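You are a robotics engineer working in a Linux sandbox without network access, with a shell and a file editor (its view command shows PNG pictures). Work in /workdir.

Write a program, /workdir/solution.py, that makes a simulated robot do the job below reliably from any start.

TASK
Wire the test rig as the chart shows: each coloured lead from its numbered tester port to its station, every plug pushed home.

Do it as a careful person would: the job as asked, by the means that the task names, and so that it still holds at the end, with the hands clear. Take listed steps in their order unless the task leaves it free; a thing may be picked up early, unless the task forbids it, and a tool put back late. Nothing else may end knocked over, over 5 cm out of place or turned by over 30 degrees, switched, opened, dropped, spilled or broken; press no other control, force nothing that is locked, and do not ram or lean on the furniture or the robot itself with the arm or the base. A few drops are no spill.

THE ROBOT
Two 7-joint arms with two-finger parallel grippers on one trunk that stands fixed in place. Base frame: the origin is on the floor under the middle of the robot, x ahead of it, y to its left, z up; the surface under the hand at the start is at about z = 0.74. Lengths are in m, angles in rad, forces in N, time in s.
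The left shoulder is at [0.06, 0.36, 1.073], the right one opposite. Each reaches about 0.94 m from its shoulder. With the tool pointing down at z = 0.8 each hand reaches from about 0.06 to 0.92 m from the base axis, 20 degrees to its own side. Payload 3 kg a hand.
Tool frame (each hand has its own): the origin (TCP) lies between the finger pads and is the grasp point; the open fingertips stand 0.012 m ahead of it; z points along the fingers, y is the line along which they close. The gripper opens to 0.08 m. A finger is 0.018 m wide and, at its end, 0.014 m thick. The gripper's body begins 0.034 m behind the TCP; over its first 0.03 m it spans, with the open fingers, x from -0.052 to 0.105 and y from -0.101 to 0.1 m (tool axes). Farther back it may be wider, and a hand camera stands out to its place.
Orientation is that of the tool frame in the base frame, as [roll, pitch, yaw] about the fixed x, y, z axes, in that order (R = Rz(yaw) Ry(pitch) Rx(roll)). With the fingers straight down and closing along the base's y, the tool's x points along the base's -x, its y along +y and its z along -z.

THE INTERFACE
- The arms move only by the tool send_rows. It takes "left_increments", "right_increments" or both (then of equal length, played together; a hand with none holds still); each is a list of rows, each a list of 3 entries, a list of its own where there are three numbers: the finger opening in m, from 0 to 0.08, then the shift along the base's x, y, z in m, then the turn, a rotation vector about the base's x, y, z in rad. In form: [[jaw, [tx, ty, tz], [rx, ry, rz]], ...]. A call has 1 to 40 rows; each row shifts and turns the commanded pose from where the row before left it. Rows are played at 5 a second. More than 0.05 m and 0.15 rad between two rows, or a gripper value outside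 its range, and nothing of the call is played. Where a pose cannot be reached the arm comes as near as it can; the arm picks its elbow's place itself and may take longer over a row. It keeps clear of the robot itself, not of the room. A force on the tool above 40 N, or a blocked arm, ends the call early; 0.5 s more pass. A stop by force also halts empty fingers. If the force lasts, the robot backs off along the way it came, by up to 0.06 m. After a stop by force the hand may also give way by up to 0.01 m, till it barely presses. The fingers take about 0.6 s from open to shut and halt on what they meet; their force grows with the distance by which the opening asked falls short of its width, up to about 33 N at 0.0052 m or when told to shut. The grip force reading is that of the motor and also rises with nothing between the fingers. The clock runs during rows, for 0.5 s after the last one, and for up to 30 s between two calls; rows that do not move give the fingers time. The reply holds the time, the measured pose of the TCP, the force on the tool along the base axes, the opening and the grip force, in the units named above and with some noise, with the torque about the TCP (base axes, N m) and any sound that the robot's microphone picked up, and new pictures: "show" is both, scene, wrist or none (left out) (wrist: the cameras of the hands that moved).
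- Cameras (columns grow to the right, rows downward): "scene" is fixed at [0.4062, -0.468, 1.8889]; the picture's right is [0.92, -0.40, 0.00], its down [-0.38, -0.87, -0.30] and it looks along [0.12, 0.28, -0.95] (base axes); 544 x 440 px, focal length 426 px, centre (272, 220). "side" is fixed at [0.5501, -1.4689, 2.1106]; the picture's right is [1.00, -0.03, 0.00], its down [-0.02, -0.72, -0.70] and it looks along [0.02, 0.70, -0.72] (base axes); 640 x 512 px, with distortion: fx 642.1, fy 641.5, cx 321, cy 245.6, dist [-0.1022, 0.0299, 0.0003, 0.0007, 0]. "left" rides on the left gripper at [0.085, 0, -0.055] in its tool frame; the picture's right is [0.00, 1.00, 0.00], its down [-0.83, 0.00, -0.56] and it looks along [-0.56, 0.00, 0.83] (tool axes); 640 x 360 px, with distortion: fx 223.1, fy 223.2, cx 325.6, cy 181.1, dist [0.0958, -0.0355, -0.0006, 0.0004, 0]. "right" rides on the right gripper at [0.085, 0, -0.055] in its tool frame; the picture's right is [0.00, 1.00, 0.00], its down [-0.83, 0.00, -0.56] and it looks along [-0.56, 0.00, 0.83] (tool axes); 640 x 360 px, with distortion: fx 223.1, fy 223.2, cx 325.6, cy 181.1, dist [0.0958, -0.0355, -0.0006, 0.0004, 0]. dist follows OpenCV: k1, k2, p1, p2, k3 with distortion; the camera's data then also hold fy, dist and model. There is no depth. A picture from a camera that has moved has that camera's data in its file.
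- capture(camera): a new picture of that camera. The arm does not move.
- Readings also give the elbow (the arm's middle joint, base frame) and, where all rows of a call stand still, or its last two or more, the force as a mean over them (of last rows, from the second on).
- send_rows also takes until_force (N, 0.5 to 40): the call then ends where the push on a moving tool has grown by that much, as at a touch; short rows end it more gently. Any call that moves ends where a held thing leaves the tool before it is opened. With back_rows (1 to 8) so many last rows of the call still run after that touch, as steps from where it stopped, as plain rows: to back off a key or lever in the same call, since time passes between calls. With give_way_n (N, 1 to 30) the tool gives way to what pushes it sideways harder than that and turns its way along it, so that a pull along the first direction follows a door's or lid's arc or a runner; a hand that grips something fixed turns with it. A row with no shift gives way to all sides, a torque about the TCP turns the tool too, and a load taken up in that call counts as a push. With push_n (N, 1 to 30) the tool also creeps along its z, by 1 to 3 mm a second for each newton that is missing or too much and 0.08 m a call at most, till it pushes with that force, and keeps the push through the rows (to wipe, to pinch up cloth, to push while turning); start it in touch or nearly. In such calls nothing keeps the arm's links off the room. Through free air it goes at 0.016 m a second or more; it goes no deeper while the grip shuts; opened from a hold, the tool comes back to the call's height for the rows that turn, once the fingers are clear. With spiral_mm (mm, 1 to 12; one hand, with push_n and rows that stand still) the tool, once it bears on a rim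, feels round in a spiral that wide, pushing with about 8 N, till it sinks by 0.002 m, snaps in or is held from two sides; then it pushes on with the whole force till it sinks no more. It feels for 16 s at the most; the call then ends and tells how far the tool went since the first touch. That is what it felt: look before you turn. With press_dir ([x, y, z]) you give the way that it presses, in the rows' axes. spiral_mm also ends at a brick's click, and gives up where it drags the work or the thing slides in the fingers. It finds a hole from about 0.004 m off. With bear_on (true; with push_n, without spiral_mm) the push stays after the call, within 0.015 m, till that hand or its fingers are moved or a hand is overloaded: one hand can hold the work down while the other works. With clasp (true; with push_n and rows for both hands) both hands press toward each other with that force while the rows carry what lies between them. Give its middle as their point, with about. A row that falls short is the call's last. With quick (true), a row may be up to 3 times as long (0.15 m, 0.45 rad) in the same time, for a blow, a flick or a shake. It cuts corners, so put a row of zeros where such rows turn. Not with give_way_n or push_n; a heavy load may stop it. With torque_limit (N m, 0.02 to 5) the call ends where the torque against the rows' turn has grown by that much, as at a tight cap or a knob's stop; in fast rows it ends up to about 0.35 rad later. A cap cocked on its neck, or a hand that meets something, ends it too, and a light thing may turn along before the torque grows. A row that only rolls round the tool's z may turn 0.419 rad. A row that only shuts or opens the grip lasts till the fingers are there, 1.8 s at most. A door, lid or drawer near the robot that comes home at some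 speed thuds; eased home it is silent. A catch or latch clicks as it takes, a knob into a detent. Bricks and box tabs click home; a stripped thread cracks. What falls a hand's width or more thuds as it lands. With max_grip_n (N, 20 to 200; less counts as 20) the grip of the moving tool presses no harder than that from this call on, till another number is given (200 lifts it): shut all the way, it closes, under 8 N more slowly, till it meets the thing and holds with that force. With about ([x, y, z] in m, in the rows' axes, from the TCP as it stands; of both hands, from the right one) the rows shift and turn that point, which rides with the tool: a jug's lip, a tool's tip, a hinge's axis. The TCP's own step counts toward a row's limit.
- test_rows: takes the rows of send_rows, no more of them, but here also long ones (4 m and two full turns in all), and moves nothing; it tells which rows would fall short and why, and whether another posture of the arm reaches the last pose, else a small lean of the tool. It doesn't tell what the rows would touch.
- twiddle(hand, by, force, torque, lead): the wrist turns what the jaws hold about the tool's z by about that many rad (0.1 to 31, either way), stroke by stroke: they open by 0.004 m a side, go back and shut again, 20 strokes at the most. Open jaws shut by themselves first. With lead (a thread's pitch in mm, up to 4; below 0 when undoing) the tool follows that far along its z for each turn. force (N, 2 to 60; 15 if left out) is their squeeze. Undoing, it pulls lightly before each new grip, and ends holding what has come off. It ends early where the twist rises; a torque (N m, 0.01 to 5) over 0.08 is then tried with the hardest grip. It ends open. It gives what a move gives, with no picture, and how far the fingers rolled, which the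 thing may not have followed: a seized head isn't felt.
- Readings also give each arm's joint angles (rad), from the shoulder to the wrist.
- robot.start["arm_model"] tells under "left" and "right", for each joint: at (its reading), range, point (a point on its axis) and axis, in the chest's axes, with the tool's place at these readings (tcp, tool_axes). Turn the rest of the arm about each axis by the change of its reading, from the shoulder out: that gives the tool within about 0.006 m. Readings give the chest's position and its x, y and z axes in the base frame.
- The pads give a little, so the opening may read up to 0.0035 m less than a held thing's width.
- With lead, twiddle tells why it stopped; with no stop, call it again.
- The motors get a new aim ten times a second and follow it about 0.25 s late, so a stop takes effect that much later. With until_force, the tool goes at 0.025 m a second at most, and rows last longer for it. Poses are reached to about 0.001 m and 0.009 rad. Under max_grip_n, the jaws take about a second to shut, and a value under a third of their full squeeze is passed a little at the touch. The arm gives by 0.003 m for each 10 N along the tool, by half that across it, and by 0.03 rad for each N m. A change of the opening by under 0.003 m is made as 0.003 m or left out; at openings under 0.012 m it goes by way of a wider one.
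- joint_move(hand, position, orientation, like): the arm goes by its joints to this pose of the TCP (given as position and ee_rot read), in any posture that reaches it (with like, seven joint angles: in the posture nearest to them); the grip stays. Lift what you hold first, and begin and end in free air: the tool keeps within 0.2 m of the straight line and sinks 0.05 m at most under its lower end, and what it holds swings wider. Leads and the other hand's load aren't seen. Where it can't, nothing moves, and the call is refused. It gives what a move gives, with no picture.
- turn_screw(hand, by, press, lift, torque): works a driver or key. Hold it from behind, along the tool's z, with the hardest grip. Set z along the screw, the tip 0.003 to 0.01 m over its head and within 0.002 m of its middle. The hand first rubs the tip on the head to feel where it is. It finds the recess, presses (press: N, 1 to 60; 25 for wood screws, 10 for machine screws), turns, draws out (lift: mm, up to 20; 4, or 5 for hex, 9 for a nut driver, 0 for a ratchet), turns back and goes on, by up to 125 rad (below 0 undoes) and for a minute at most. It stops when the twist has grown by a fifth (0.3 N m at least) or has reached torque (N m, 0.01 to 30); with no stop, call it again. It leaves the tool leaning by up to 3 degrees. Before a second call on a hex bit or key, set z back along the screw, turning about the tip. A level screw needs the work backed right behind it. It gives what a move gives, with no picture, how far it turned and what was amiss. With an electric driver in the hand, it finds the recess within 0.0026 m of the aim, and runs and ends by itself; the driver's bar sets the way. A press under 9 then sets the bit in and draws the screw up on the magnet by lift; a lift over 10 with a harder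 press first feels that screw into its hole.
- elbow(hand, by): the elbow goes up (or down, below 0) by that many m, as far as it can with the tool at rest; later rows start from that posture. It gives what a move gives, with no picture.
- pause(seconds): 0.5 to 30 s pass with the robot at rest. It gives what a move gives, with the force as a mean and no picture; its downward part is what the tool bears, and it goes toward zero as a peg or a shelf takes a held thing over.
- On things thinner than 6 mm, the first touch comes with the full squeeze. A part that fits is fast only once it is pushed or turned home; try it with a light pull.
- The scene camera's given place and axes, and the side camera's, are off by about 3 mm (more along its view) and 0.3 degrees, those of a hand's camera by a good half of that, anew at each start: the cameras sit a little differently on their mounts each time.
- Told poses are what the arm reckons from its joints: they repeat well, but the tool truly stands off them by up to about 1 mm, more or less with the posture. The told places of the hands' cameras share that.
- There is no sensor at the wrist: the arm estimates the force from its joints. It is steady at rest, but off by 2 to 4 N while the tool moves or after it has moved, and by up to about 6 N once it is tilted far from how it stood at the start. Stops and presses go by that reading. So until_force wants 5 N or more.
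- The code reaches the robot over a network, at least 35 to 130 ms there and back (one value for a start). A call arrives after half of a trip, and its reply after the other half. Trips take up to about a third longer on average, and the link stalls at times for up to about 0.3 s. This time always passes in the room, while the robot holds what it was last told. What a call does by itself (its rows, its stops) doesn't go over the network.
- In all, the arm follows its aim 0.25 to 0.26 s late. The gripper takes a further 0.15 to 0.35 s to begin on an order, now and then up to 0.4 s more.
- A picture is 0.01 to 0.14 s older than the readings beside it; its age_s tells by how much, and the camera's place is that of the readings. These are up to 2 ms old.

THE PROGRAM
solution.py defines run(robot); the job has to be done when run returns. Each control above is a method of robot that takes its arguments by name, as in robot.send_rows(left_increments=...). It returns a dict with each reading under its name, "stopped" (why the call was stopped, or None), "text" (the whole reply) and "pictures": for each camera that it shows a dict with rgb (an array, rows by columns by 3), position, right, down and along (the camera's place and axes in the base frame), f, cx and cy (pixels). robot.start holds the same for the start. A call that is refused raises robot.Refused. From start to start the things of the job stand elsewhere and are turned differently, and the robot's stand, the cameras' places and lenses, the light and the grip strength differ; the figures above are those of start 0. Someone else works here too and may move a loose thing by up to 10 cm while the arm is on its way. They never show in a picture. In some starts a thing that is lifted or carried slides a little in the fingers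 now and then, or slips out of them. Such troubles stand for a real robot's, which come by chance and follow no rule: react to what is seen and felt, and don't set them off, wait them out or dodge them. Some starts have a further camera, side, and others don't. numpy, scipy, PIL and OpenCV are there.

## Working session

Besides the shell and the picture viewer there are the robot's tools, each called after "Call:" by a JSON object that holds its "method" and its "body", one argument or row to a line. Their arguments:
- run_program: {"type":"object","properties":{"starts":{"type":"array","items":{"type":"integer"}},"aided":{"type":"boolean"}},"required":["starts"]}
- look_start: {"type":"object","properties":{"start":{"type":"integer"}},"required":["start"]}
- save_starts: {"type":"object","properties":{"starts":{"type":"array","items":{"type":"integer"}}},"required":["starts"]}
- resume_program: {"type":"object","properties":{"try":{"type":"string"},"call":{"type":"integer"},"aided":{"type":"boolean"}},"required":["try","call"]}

Start 0 reads:
time_s: 0.0
left_position: [0.6658, 0.177, 1.1405]
left_ee_rot: [-3.142, 0.0, 3.142]
left_wrist_force: [0.0, 0.0, 0.0]
left_torque: [0.0, 0.0, 0.0]
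left_gripper_width: 0.08
left_gripper_force: 0.0
left_joint angles: [0.209, 0.232, 0.094, 1.588, -0.023, 1.323, 0.307]
left_elbow: [0.2071, 0.321, 1.362]
right_position: [0.4328, -0.3549, 1.0657]
right_ee_rot: [-3.142, -0.002, -3.141]
right_wrist_force: [0.0, 0.0, 0.0]
right_torque: [0.0, 0.0, 0.0]
right_gripper_width: 0.08
right_gripper_force: 0.0
right_joint angles: [0.002, -0.538, 0.012, 2.615, 0.007, 1.066, 0.007]
right_elbow: [-0.0312, -0.3591, 1.3869]
chest position: [-0.0001, -0.0002, 1.0729]
chest axes: [[1.0, 0.0, 0.0], [0.0, 1.0, 0.0], [0.0, 0.0, 1.0]]
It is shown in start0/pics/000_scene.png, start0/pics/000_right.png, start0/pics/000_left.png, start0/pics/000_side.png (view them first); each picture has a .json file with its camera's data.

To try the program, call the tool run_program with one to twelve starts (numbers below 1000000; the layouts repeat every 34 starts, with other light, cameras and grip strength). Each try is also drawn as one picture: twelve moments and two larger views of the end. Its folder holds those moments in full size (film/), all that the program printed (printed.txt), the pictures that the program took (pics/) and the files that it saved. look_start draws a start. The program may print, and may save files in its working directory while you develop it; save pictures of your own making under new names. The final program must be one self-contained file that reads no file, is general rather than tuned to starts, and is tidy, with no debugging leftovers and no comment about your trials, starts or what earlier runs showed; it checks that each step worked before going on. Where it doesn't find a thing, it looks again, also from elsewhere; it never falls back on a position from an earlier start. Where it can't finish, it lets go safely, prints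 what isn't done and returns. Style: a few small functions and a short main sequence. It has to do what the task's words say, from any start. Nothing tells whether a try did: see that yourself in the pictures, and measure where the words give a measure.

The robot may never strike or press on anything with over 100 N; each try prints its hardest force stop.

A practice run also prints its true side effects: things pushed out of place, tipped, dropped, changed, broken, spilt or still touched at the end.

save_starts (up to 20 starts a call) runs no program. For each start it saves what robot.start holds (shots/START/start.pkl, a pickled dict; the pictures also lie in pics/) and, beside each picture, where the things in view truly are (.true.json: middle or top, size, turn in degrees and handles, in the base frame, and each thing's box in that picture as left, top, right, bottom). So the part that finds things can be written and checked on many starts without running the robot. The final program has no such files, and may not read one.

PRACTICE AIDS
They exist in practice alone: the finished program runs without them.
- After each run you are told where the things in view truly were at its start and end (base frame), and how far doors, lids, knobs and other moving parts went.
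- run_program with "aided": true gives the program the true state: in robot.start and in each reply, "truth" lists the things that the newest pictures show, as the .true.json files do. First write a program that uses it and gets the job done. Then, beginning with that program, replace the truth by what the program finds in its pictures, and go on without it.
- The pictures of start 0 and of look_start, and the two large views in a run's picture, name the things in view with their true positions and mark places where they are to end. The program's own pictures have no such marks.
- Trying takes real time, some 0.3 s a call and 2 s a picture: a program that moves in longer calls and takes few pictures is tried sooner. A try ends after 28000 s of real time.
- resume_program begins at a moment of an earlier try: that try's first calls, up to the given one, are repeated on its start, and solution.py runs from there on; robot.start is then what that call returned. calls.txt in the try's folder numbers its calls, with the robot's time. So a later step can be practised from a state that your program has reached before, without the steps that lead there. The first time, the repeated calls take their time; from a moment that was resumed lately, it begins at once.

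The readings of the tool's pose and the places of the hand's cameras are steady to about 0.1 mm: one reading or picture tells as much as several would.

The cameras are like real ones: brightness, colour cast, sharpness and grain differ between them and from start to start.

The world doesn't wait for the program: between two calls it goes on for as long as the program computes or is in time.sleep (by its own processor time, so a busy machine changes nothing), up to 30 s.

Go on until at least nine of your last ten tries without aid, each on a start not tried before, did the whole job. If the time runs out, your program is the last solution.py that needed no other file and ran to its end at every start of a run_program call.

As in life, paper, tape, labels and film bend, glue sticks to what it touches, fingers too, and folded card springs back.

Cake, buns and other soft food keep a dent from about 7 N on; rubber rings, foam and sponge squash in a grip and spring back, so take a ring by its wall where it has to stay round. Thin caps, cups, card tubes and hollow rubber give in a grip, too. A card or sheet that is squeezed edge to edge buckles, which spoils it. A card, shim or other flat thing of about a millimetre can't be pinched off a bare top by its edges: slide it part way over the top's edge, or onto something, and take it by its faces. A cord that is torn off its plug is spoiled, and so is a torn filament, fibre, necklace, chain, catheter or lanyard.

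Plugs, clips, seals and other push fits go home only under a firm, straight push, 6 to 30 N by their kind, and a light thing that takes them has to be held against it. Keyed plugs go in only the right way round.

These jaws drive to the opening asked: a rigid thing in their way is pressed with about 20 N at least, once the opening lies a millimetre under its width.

```bash
cd /workdir; ls -laR . | head -50; cat start0/pics/*.json; nproc; free -g; python3 -V; pip list 2>/dev/null | head -50
```

```text
.:
total 16
drwxr-xr-x  4 agent agent 4096 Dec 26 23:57 .
drwxr-xr-x 22 root  root  4096 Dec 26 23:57 ..
drwxr-xr-x  2 agent agent 4096 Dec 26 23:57 pics
drwxr-xr-x  3 agent agent 4096 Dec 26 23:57 start0

./pics:
total 8
drwxr-xr-x 2 agent agent 4096 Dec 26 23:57 .
drwxr-xr-x 4 agent agent 4096 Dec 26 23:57 ..

./start0:
total 12
drwxr-xr-x 3 agent agent 4096 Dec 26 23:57 .
drwxr-xr-x 4 agent agent 4096 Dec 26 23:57 ..
drwxr-xr-x 2 agent agent 4096 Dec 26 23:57 pics

./start0/pics:
total 1516
drwxr-xr-x 2 agent agent   4096 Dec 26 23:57 .
drwxr-xr-x 3 agent agent   4096 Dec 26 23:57 ..
-rw-r--r-- 1 agent agent    274 Jan  1  1970 000_left.json
-rw-r--r-- 1 agent agent 323882 Jan  1  1970 000_left.png
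-rw-r--r-- 1 agent agent    275 Jan  1  1970 000_right.json
-rw-r--r-- 1 agent agent 338805 Jan  1  1970 000_right.png
-rw-r--r-- 1 agent agent    198 Jan  1  1970 000_scene.json
-rw-r--r-- 1 agent agent 423227 Jan  1  1970 000_scene.png
-rw-r--r-- 1 agent agent    277 Jan  1  1970 000_side.json
-rw-r--r-- 1 agent agent 430586 Jan  1  1970 000_side.png
{"position": [0.5814, 0.177, 1.1958], "right": [0.0008, 1.0, 0.0001], "down": [0.8279, -0.0008, 0.5608], "along": [0.5608, -0.0004, -0.8279], "f": 223.1, "cx": 325.6, "cy": 181.1, "fy": 223.2, "dist": [0.0958, -0.0355, -0.0006, 0.0004, 0], "model": "radial", "age_s": 0.028}{"position": [0.3485, -0.3544, 1.1199], "right": [0.0003, 1.0, 0.0005], "down": [0.8279, -0.0006, 0.5608], "along": [0.5608, 0.0002, -0.8279], "f": 223.1, "cx": 325.6, "cy": 181.1, "fy": 223.2, "dist": [0.0958, -0.0355, -0.0006, 0.0004, 0], "model": "radial", "age_s": 0.041}{"position": [0.4062, -0.468, 1.8889], "right": [0.9163, -0.4006, 0.0], "down": [-0.3819, -0.8737, -0.3014], "along": [0.1207, 0.2761, -0.9535], "f": 425.9, "cx": 272.0, "cy": 220.0, "age_s": 0.055}{"position": [0.5501, -1.4689, 2.1106], "right": [0.9997, -0.0254, 0.0], "down": [-0.0183, -0.7184, -0.6954], "along": [0.0177, 0.6952, -0.7186], "f": 642.1, "cx": 321.0, "cy": 245.6, "fy": 641.5, "dist": [-0.1022, 0.0299, 0.0003, 0.0007, 0], "model": "radial", "age_s": 0.051}2
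               total        used        free      shared  buff/cache   available
Mem:               3           0           3           0           0           3
Swap:              0           0           0
Python 3.13.15
```

View /workdir/start0/pics/000_scene.png

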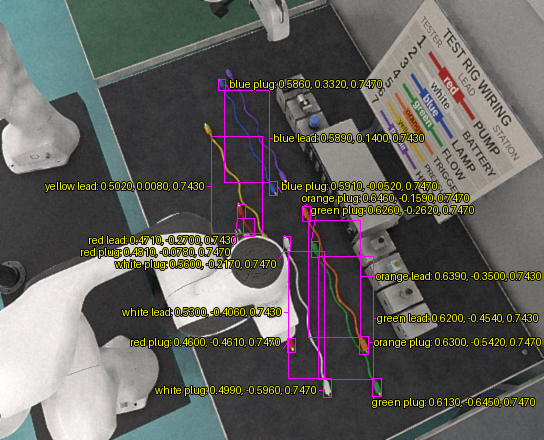

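View /workdir/start0/pics/000_right.png

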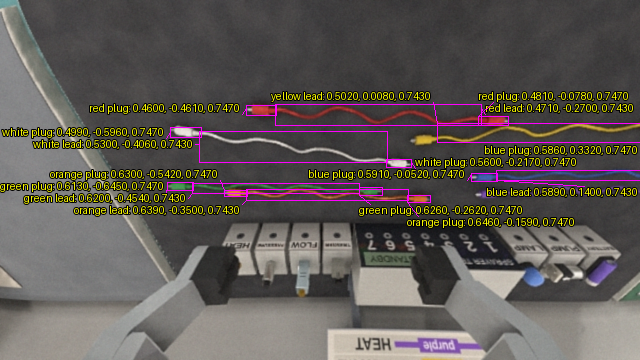

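View /workdir/start0/pics/000_left.png

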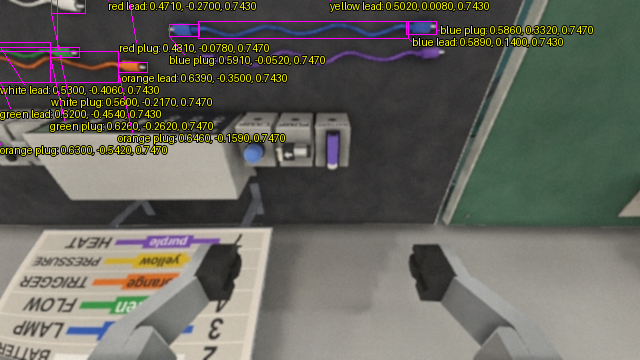

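View /workdir/start0/pics/000_side.png

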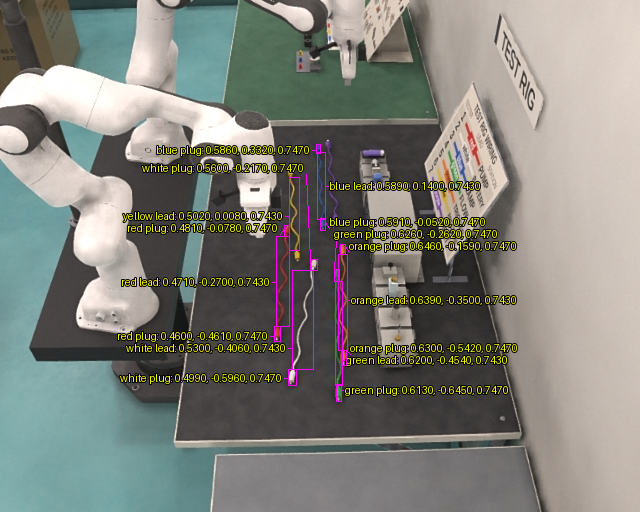

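Call:
{"method": "save_starts", "body": {
  "starts": [0,1,2,3,4,5,6,7,8,9,10,11,12,13,14,15,16,17,18,19]
}}

```text
shots/0: start.pkl, pics/000_scene.true.json, pics/000_right.true.json, pics/000_left.true.json, pics/000_side.true.json
shots/1: start.pkl, pics/000_scene.true.json, pics/000_right.true.json, pics/000_left.true.json, pics/000_side.true.json
shots/2: start.pkl, pics/000_scene.true.json, pics/000_right.true.json, pics/000_left.true.json, pics/000_side.true.json
shots/3: start.pkl, pics/000_scene.true.json, pics/000_right.true.json, pics/000_left.true.json, pics/000_side.true.json
shots/4: start.pkl, pics/000_scene.true.json, pics/000_right.true.json, pics/000_left.true.json, pics/000_side.true.json
shots/5: start.pkl, pics/000_scene.true.json, pics/000_right.true.json, pics/000_left.true.json, pics/000_side.true.json
shots/6: start.pkl, pics/000_scene.true.json, pics/000_right.true.json, pics/000_left.true.json, pics/000_side.true.json
shots/7: start.pkl, pics/000_scene.true.json, pics/000_right.true.json, pics/000_left.true.json, pics/000_side.true.json
shots/8: start.pkl, pics/000_scene.true.json, pics/000_right.true.json, pics/000_left.true.json, pics/000_side.true.json
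shots/9: start.pkl, pics/000_scene.true.json, pics/000_right.true.json, pics/000_left.true.json, pics/000_side.true.json
shots/10: start.pkl, pics/000_scene.true.json, pics/000_right.true.json, pics/000_left.true.json, pics/000_side.true.json
shots/11: start.pkl, pics/000_scene.true.json, pics/000_right.true.json, pics/000_left.true.json, pics/000_side.true.json
shots/12: start.pkl, pics/000_scene.true.json, pics/000_right.true.json, pics/000_left.true.json, pics/000_side.true.json
shots/13: start.pkl, pics/000_scene.true.json, pics/000_right.true.json, pics/000_left.true.json, pics/000_side.true.json
shots/14: start.pkl, pics/000_scene.true.json, pics/000_right.true.json, pics/000_left.true.json, pics/000_side.true.json
shots/15: start.pkl, pics/000_scene.true.json, pics/000_right.true.json, pics/000_left.true.json, pics/000_side.true.json
shots/16: start.pkl, pics/000_scene.true.json, pics/000_right.true.json, pics/000_left.true.json, pics/000_side.true.json
shots/17: start.pkl, pics/000_scene.true.json, pics/000_right.true.json, pics/000_left.true.json, pics/000_side.true.json
shots/18: start.pkl, pics/000_scene.true.json, pics/000_right.true.json, pics/000_left.true.json, pics/000_side.true.json
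shots/19: start.pkl, pics/000_scene.true.json, pics/000_right.true.json, pics/000_left.true.json, pics/000_side.true.json
```

```bash
cd /workdir; ls -R shots/0; cat shots/0/pics/000_scene.true.json; echo; python3 -c "
import pickle
d=pickle.load(open('shots/0/start.pkl','rb'))
for k,v in d.items():
    if k=='pictures':
        for c,p in v.items(): print(c,{kk:(vv if kk!='rgb' else vv.shape) for kk,vv in p.items()})
    else: print(k,':',v)
"
```

```text
shots/0:
pics
start.pkl

shots/0/pics:
000_left.json
000_left.png
000_left.true.json
000_right.json
000_right.png
000_right.true.json
000_scene.json
000_scene.png
000_scene.true.json
000_side.json
000_side.png
000_side.true.json
{"time_s": 0.0, "things": [{"name": "red lead", "centre": [0.471, -0.27, 0.743], "corners": [[0.48, -0.099, 0.747], [0.48, -0.099, 0.747], [0.461, -0.441, 0.747], [0.461, -0.441, 0.747]], "top_z": 0.747, "box": [243, 218, 254, 236]}, {"name": "red plug", "centre": [0.481, -0.078, 0.747], "size": [0.014, 0.014, 0.046], "yaw": 3.0, "tilt": 90, "foot_top_z": [0.74, 0.754], "box": [237, 204, 245, 218]}, {"name": "red plug", "centre": [0.46, -0.461, 0.747], "size": [0.014, 0.014, 0.046], "yaw": 171.0, "tilt": 90, "foot_top_z": [0.74, 0.754], "box": [287, 338, 295, 352]}, {"name": "white lead", "centre": [0.53, -0.406, 0.743], "corners": [[0.557, -0.237, 0.747], [0.557, -0.237, 0.747], [0.502, -0.575, 0.747], [0.502, -0.575, 0.747]], "top_z": 0.747, "box": [288, 251, 324, 378]}, {"name": "white plug", "centre": [0.56, -0.217, 0.747], "size": [0.014, 0.014, 0.046], "yaw": -5.0, "tilt": 90, "foot_top_z": [0.74, 0.754], "box": [283, 236, 290, 251]}, {"name": "white plug", "centre": [0.499, -0.596, 0.747], "size": [0.014, 0.014, 0.046], "yaw": 162.0, "tilt": 90, "foot_top_z": [0.74, 0.754], "box": [323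, 378, 331, 397]}, {"name": "blue lead", "centre": [0.589, 0.14, 0.743], "corners": [[0.591, -0.031, 0.747], [0.586, 0.311, 0.747], [0.586, 0.311, 0.747], [0.591, -0.031, 0.747]], "top_z": 0.747, "box": [224, 90, 269, 182]}, {"name": "blue plug", "centre": [0.586, 0.332, 0.747], "size": [0.014, 0.014, 0.046], "yaw": 8.0, "tilt": 90, "foot_top_z": [0.74, 0.754], "box": [218, 79, 225, 90]}, {"name": "blue plug", "centre": [0.591, -0.052, 0.747], "size": [0.014, 0.014, 0.046], "yaw": 169.0, "tilt": 90, "foot_top_z": [0.74, 0.754], "box": [269, 181, 277, 195]}, {"name": "green lead", "centre": [0.62, -0.454, 0.743], "corners": [[0.625, -0.283, 0.747], [0.625, -0.283, 0.747], [0.614, -0.625, 0.747], [0.614, -0.625, 0.747]], "top_z": 0.747, "box": [318, 256, 373, 379]}, {"name": "green plug", "centre": [0.626, -0.262, 0.747], "size": [0.014, 0.014, 0.046], "yaw": 2.0, "tilt": 90, "foot_top_z": [0.74, 0.754], "box": [311, 241, 319, 257]}, {"name": "green plug", "centre": [0.613, -0.645, 0.747], "size": [0.014, 0.014, 0.046], "yaw": 170.0, "tilt": 90, "foot_top_z": [0.74, 0.754], "box": [372, 378, 381, 396]}, {"name": "orange lead", "centre": [0.639, -0.35, 0.743], "corners": [[0.645, -0.18, 0.747], [0.645, -0.18, 0.747], [0.631, -0.521, 0.747], [0.631, -0.521, 0.747]], "top_z": 0.747, "box": [308, 220, 360, 337]}, {"name": "orange plug", "centre": [0.646, -0.159, 0.747], "size": [0.014, 0.014, 0.046], "yaw": 1.0, "tilt": 90, "foot_top_z": [0.74, 0.754], "box": [302, 206, 310, 221]}, {"name": "orange plug", "centre": [0.63, -0.542, 0.747], "size": [0.014, 0.014, 0.046], "yaw": 170.0, "tilt": 90, "foot_top_z": [0.74, 0.754], "box": [359, 336, 368, 354]}, {"name": "yellow lead", "centre": [0.502, 0.008, 0.743], "corners": [[0.511, -0.162, 0.747], [0.491, 0.179, 0.747], [0.491, 0.179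, 0.747], [0.511, -0.162, 0.747]], "top_z": 0.747, "box": [211, 136, 262, 233]}]}
stopped : None
text : time_s: 0.0
left_position: [0.6658, 0.177, 1.1405]
left_ee_rot: [-3.142, 0.0, 3.142]
left_wrist_force: [0.0, 0.0, 0.0]
left_torque: [0.0, 0.0, 0.0]
left_gripper_width: 0.08
left_gripper_force: 0.0
left_joint angles: [0.209, 0.232, 0.094, 1.588, -0.023, 1.323, 0.307]
left_elbow: [0.2071, 0.321, 1.362]
right_position: [0.4328, -0.3549, 1.0657]
right_ee_rot: [-3.142, -0.002, -3.141]
right_wrist_force: [0.0, 0.0, 0.0]
right_torque: [0.0, 0.0, 0.0]
right_gripper_width: 0.08
right_gripper_force: 0.0
right_joint angles: [0.002, -0.538, 0.012, 2.615, 0.007, 1.066, 0.007]
right_elbow: [-0.0312, -0.3591, 1.3869]
chest position: [-0.0001, -0.0002, 1.0729]
chest axes: [[1.0, 0.0, 0.0], [0.0, 1.0, 0.0], [0.0, 0.0, 1.0]]
time_s : 0.0
left_position : [0.6658, 0.177, 1.1405]
left_ee_rot : [-3.142, 0.0, 3.142]
left_wrist_force : [0.0, 0.0, 0.0]
left_torque : [0.0, 0.0, 0.0]
left_gripper_width : 0.08
left_gripper_force : 0.0
left_joint angles : [0.209, 0.232, 0.094, 1.588, -0.023, 1.323, 0.307]
left_elbow : [0.2071, 0.321, 1.362]
right_position : [0.4328, -0.3549, 1.0657]
right_ee_rot : [-3.142, -0.002, -3.141]
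right_wrist_force : [0.0, 0.0, 0.0]
right_torque : [0.0, 0.0, 0.0]
right_gripper_width : 0.08
right_gripper_force : 0.0
right_joint angles : [0.002, -0.538, 0.012, 2.615, 0.007, 1.066, 0.007]
right_elbow : [-0.0312, -0.3591, 1.3869]
chest position : [-0.0001, -0.0002, 1.0729]
chest axes : [[1.0, 0.0, 0.0], [0.0, 1.0, 0.0], [0.0, 0.0, 1.0]]
scene {'position': array([ 0.4062, -0.468 ,  1.8889]), 'right': array([ 0.9163, -0.4006,  0.    ]), 'down': array([-0.3819, -0.8737, -0.3014]), 'along': array([ 0.1207,  0.2761, -0.9535]), 'f': 425.9, 'cx': 272.0, 'cy': 220.0, 'age_s': 0.055, 'rgb': (440, 544, 3)}
right {'position': array([ 0.3485, -0.3544,  1.1199]), 'right': array([3.e-04, 1.e+00, 5.e-04]), 'down': array([ 8.279e-01, -6.000e-04,  5.608e-01]), 'along': array([ 5.608e-01,  2.000e-04, -8.279e-01]), 'f': 223.1, 'cx': 325.6, 'cy': 181.1, 'fy': 223.2, 'dist': array([ 0.0958, -0.0355, -0.0006,  0.0004,  0.    ]), 'model': 'radial', 'age_s': 0.041, 'rgb': (360, 640, 3)}
left {'position': array([0.5814, 0.177 , 1.1958]), 'right': array([8.e-04, 1.e+00, 1.e-04]), 'down': array([ 8.279e-01, -8.000e-04,  5.608e-01]), 'along': array([ 5.608e-01, -4.000e-04, -8.279e-01]), 'f': 223.1, 'cx': 325.6, 'cy': 181.1, 'fy': 223.2, 'dist': array([ 0.0958, -0.0355, -0.0006,  0.0004,  0.    ]), 'model': 'radial', 'age_s': 0.028, 'rgb': (360, 640, 3)}
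side {'position': array([ 0.5501, -1.4689,  2.1106]), 'right': array([ 0.9997, -0.0254,  0.    ]), 'down': array([-0.0183, -0.7184, -0.6954]), 'along': array([ 0.0177,  0.6952, -0.7186]), 'f': 642.1, 'cx': 321.0, 'cy': 245.6, 'fy': 641.5, 'dist': array([-0.1022,  0.0299,  0.0003,  0.0007,  0.    ]), 'model': 'radial', 'age_s': 0.051, 'rgb': (512, 640, 3)}
arm_model : {'left': {'at': [0.20961, 0.23143, 0.09425, 1.58825, -0.02199, 1.32366, 0.30631], 'range': [[-2.86234, 2.86234], [-1.72788, 1.72788], [-2.86234, 2.86234], [0.10472, 3.03687], [-2.86234, 2.86234], [-0.57596, 3.12414], [-3.64774, 2.07694]], 'point': [[0.06, 0.36, 0.0], [0.06, 0.36, 0.0], [0.1309, 0.3449, 0.3076], [0.2075, 0.3207, 0.2887], [0.5822, 0.2038, 0.2745], [0.5822, 0.2038, 0.2745], [0.666, 0.1773, 0.1674]], 'axis': [[0.0, 0.0, -1.0], [0.2081, 0.9781, 0.0], [-0.2244, 0.0477, -0.9733], [0.2968, 0.9547, -0.0216], [-0.9241, 0.2929, 0.2454], [0.3021, 0.9533, -0.0003], [0.0008, 0.0001, 1.0]], 'slides': [False, False, False, False, False, False, False], 'tcp': [0.6659, 0.1772, 0.0674], 'tool_axes': [[-1.0, 0.0005, 0.0008], [0.0005, 1.0, -0.0001], [-0.0008, -0.0001, -1.0]]}, 'right': {'at': [0.00105, -0.53704, 0.01134, 2.61398, 0.0075, 1.0657, 0.00733], 'range': [[-2.86234, 2.86234], [-1.72788, 1.72788], [-2.86234, 2.86234], [0.10472, 3.03687], [-2.86234, 2.86234], [-0.57596, 3.12414], [-3.64774, 2.07694]], 'point': [[0.06, -0.36, 0.0], [0.06, -0.36, 0.0], [-0.1017, -0.3602, 0.2715], [-0.0308, -0.3592, 0.3137], [0.345, -0.3557, 0.1997], [0.345, -0.3557, 0.1997], [0.4329, -0.355, 0.0926]], 'axis': [[0.0, 0.0, 1.0], [-0.0011, 1.0, 0.0], [-0.5116, -0.0006, 0.8592], [-0.0109, 0.9999, -0.0058], [0.8746, 0.0067, -0.4848], [-0.0073, 1.0, 0.0007], [-0.0011, 0.0007, -1.0]], 'slides': [False, False, False, False, False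, False, False], 'tcp': [0.4328, -0.3549, -0.0074], 'tool_axes': [[-1.0, 0.0001, 0.0011], [0.0001, 1.0, 0.0007], [-0.0011, 0.0007, -1.0]]}}
```

Call:
{"method": "save_starts", "body": {
  "starts": [20,21,22,23]
}}

```text
shots/20: start.pkl, pics/000_scene.true.json, pics/000_right.true.json, pics/000_left.true.json, pics/000_side.true.json
shots/21: start.pkl, pics/000_scene.true.json, pics/000_right.true.json, pics/000_left.true.json, pics/000_side.true.json
shots/22: start.pkl, pics/000_scene.true.json, pics/000_right.true.json, pics/000_left.true.json, pics/000_side.true.json
shots/23: start.pkl, pics/000_scene.true.json, pics/000_right.true.json, pics/000_left.true.json, pics/000_side.true.json
```

```bash
cd /workdir; mkdir -p v; cat > mont.py <<'E'
import sys, pickle, numpy as np, cv2
def load(s): return pickle.load(open(f'shots/{s}/start.pkl','rb'))
if __name__=='__main__':
    for g in range(4):
        ims=[]
        for s in range(g*6,g*6+6):
            im=load(s)['pictures']['scene']['rgb'].copy()
            cv2.putText(im,str(s),(5,25),0,0.9,(255,255,0),2)
            ims.append(cv2.resize(im,(544,440)))
        m=np.vstack([np.hstack(ims[:3]),np.hstack(ims[3:])])
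        cv2.imwrite(f'v/scene{g}.png',m[...,::-1])
    for s in range(24):
        d=load(s); print(s,d['left_position'],d['right_position'],d['chest position'],{c:(p['rgb'].shape[:2],np.round(p['position'],2).tolist(),p['f']) for c,p in d['pictures'].items()})
E
python3 mont.py
```

```text
0 [0.6658, 0.177, 1.1405] [0.4328, -0.3549, 1.0657] [-0.0001, -0.0002, 1.0729] {'scene': ((440, 544), [0.41, -0.47, 1.89], 425.9), 'right': ((360, 640), [0.35, -0.35, 1.12], 223.1), 'left': ((360, 640), [0.58, 0.18, 1.2], 223.1), 'side': ((512, 640), [0.55, -1.47, 2.11], 642.1)}
1 [0.5951, 0.2094, 1.0547] [0.6159, -0.3197, 1.0482] [0.0002, -0.0001, 1.073] {'scene': ((440, 544), [0.42, 0.2, 1.9], 424.7), 'right': ((360, 640), [0.53, -0.32, 1.1], 223.1), 'left': ((360, 640), [0.51, 0.21, 1.11], 223.1), 'side': ((512, 640), [0.03, -1.01, 1.81], 642.1)}
2 [0.5898, 0.1307, 1.1107] [0.5199, -0.3055, 1.1206] [-0.0001, 0.0, 1.073] {'scene': ((440, 544), [0.72, -0.43, 1.87], 416.6), 'right': ((360, 640), [0.44, -0.31, 1.18], 223.1), 'left': ((360, 640), [0.5, 0.13, 1.17], 223.1), 'side': ((512, 640), [-0.04, -1.38, 1.87], 642.1)}
3 [0.5475, 0.2917, 1.1336] [0.5902, -0.1949, 1.0869] [0.0, 0.0002, 1.0729] {'scene': ((440, 544), [0.17, -0.09, 1.89], 421.2), 'right': ((360, 640), [0.51, -0.19, 1.14], 223.1), 'left': ((360, 640), [0.46, 0.29, 1.19], 223.1), 'side': ((512, 640), [0.38, -0.84, 1.55], 489.3)}
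4 [0.6489, 0.2294, 1.1106] [0.5644, -0.2009, 1.0689] [0.0001, 0.0002, 1.073] {'scene': ((440, 544), [0.83, -0.39, 1.94], 358.7), 'right': ((360, 640), [0.48, -0.2, 1.12], 223.1), 'left': ((360, 640), [0.56, 0.23, 1.17], 223.1), 'side': ((512, 640), [0.38, 0.8, 1.58], 483.6)}
5 [0.6178, 0.1403, 1.0915] [0.4932, -0.2985, 1.104] [-0.0, -0.0002, 1.0731] {'scene': ((440, 544), [0.72, -0.29, 1.96], 332.4), 'right': ((360, 640), [0.41, -0.3, 1.16], 223.1), 'left': ((360, 640), [0.53, 0.14, 1.15], 223.1), 'side': ((512, 640), [0.16, -0.43, 2.25], 642.1)}
6 [0.6242, 0.1252, 1.1376] [0.5361, -0.323, 1.1107] [-0.0, 0.0, 1.073] {'scene': ((440, 544), [0.22, -0.39, 2.25], 604.4), 'right': ((360, 640), [0.45, -0.32, 1.17], 223.1), 'left': ((360, 640), [0.54, 0.13, 1.19], 223.1), 'side': ((512, 640), [0.48, 0.63, 1.59], 467.0)}
7 [0.5703, 0.19, 1.0935] [0.6157, -0.326, 1.1185] [0.0001, 0.0002, 1.0729] {'scene': ((440, 544), [0.72, 0.27, 1.95], 403.4), 'right': ((360, 640), [0.53, -0.33, 1.17], 223.1), 'left': ((360, 640), [0.49, 0.19, 1.15], 223.1), 'side': ((512, 640), [0.27, -1.12, 1.8], 630.4)}
8 [0.516, 0.0993, 1.0633] [0.5312, -0.2687, 1.0684] [0.0001, 0.0001, 1.0729] {'scene': ((440, 544), [0.46, -0.02, 1.93], 481.1), 'right': ((360, 640), [0.45, -0.27, 1.12], 223.1), 'left': ((360, 640), [0.43, 0.1, 1.12], 223.1), 'side': ((512, 640), [0.01, 1.02, 1.59], 642.1)}
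9 [0.5788, 0.2461, 1.0446] [0.5097, -0.1758, 1.0531] [0.0, 0.0, 1.0729] {'scene': ((440, 544), [0.46, -0.14, 1.94], 361.3), 'right': ((360, 640), [0.42, -0.18, 1.11], 223.1), 'left': ((360, 640), [0.49, 0.25, 1.1], 223.1), 'side': ((512, 640), [0.34, -0.85, 1.52], 487.4)}
10 [0.6642, 0.1519, 1.0568] [0.467, -0.2653, 1.1468] [0.0001, 0.0001, 1.073] {'scene': ((440, 544), [0.44, -0.19, 1.9], 399.6), 'right': ((360, 640), [0.38, -0.26, 1.2], 223.1), 'left': ((360, 640), [0.58, 0.15, 1.11], 223.1), 'side': ((512, 640), [0.17, -0.83, 1.44], 510.3)}
11 [0.4076, 0.0485, 1.097] [0.3855, -0.3798, 1.0566] [-0.0001, -0.0001, 1.0729] {'scene': ((440, 544), [0.38, -0.51, 1.89], 437.5), 'right': ((360, 640), [0.3, -0.38, 1.11], 223.1), 'left': ((360, 640), [0.32, 0.05, 1.15], 223.1), 'side': ((512, 640), [0.41, 0.7, 1.44], 477.8)}
12 [0.502, 0.1551, 1.0602] [0.5222, -0.3296, 1.0627] [-0.0, -0.0002, 1.073] {'scene': ((440, 544), [0.44, -0.34, 1.93], 388.6), 'right': ((360, 640), [0.44, -0.33, 1.12], 223.1), 'left': ((360, 640), [0.42, 0.16, 1.12], 223.1), 'side': ((512, 640), [0.75, 1.0, 2.32], 642.1)}
13 [0.6746, 0.181, 1.1122] [0.4724, -0.26, 1.1314] [0.0, -0.0001, 1.073] {'scene': ((440, 544), [0.45, -0.3, 1.95], 498.2), 'right': ((360, 640), [0.39, -0.26, 1.19], 223.1), 'left': ((360, 640), [0.59, 0.18, 1.17], 223.1), 'side': ((512, 640), [0.31, 1.06, 1.6], 642.1)}
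14 [0.333, 0.0437, 1.1281] [0.4405, -0.3736, 1.1435] [0.0001, 0.0002, 1.0729] {'scene': ((440, 544), [0.41, 0.12, 1.94], 358.4), 'right': ((360, 640), [0.36, -0.37, 1.2], 223.1), 'left': ((360, 640), [0.25, 0.04, 1.18], 223.1), 'side': ((512, 640), [0.32, 0.82, 1.91], 601.5)}
15 [0.6491, 0.2027, 1.1139] [0.5515, -0.2559, 1.0541] [-0.0002, 0.0001, 1.073] {'scene': ((440, 544), [0.45, -0.37, 1.89], 414.1), 'right': ((360, 640), [0.47, -0.26, 1.11], 223.1), 'left': ((360, 640), [0.56, 0.2, 1.17], 223.1), 'side': ((512, 640), [0.46, 0.72, 1.57], 463.3)}
16 [0.6403, 0.202, 1.1184] [0.5992, -0.3278, 1.047] [-0.0001, -0.0003, 1.073] {'scene': ((440, 544), [0.35, -0.45, 2.23], 557.4), 'right': ((360, 640), [0.51, -0.33, 1.1], 223.1), 'left': ((360, 640), [0.56, 0.2, 1.17], 223.1), 'side': ((512, 640), [0.07, 1.28, 1.88], 642.1)}
17 [0.5392, 0.2397, 1.0434] [0.4791, -0.1999, 1.0936] [-0.0, 0.0001, 1.073] {'scene': ((440, 544), [0.45, -0.18, 1.95], 453.8), 'right': ((360, 640), [0.39, -0.2, 1.15], 223.1), 'left': ((360, 640), [0.45, 0.24, 1.1], 223.1), 'side': ((512, 640), [0.28, -1.01, 1.86], 629.4)}
18 [0.6656, 0.1136, 1.0745] [0.5473, -0.3848, 1.1094] [0.0001, 0.0001, 1.073] {'scene': ((440, 544), [0.46, -0.25, 1.94], 446.5), 'right': ((360, 640), [0.46, -0.38, 1.16], 223.1), 'left': ((360, 640), [0.58, 0.11, 1.13], 223.1), 'side': ((512, 640), [0.06, -0.7, 1.61], 530.6)}
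19 [0.5293, 0.2369, 1.1088] [0.5765, -0.3012, 1.0683] [0.0001, -0.0002, 1.073] {'scene': ((440, 544), [0.14, -0.08, 1.89], 448.3), 'right': ((360, 640), [0.49, -0.3, 1.12], 223.1), 'left': ((360, 640), [0.44, 0.24, 1.16], 223.1), 'side': ((512, 640), [-0.14, 1.26, 1.91], 642.1)}
20 [0.4083, 0.0454, 1.09] [0.4725, -0.3286, 1.1024] [-0.0001, 0.0, 1.0731] {'scene': ((440, 544), [0.45, 0.2, 1.88], 360.3), 'right': ((360, 640), [0.39, -0.33, 1.16], 223.1), 'left': ((360, 640), [0.32, 0.05, 1.15], 223.1), 'side': ((512, 640), [0.18, -1.14, 1.81], 642.1)}
21 [0.6328, 0.1773, 1.0978] [0.4716, -0.2042, 1.0401] [-0.0002, -0.0001, 1.0729] {'scene': ((440, 544), [0.46, -0.36, 1.89], 426.4), 'right': ((360, 640), [0.39, -0.2, 1.09], 223.1), 'left': ((360, 640), [0.55, 0.18, 1.15], 223.1), 'side': ((512, 640), [0.28, 1.02, 1.78], 630.2)}
22 [0.6009, 0.0963, 1.1259] [0.566, -0.4111, 1.0746] [0.0001, -0.0001, 1.073] {'scene': ((440, 544), [0.51, -0.28, 1.93], 361.1), 'right': ((360, 640), [0.48, -0.41, 1.13], 223.1), 'left': ((360, 640), [0.52, 0.1, 1.18], 223.1), 'side': ((512, 640), [0.32, 0.89, 1.64], 642.1)}
23 [0.6224, 0.1167, 1.1162] [0.5931, -0.3172, 1.0717] [0.0001, -0.0001, 1.073] {'scene': ((440, 544), [0.35, -0.33, 1.9], 471.3), 'right': ((360, 640), [0.51, -0.32, 1.13], 223.1), 'left': ((360, 640), [0.54, 0.12, 1.17], 223.1), 'side': ((512, 640), [0.09, -1.0, 1.86], 642.1)}
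```

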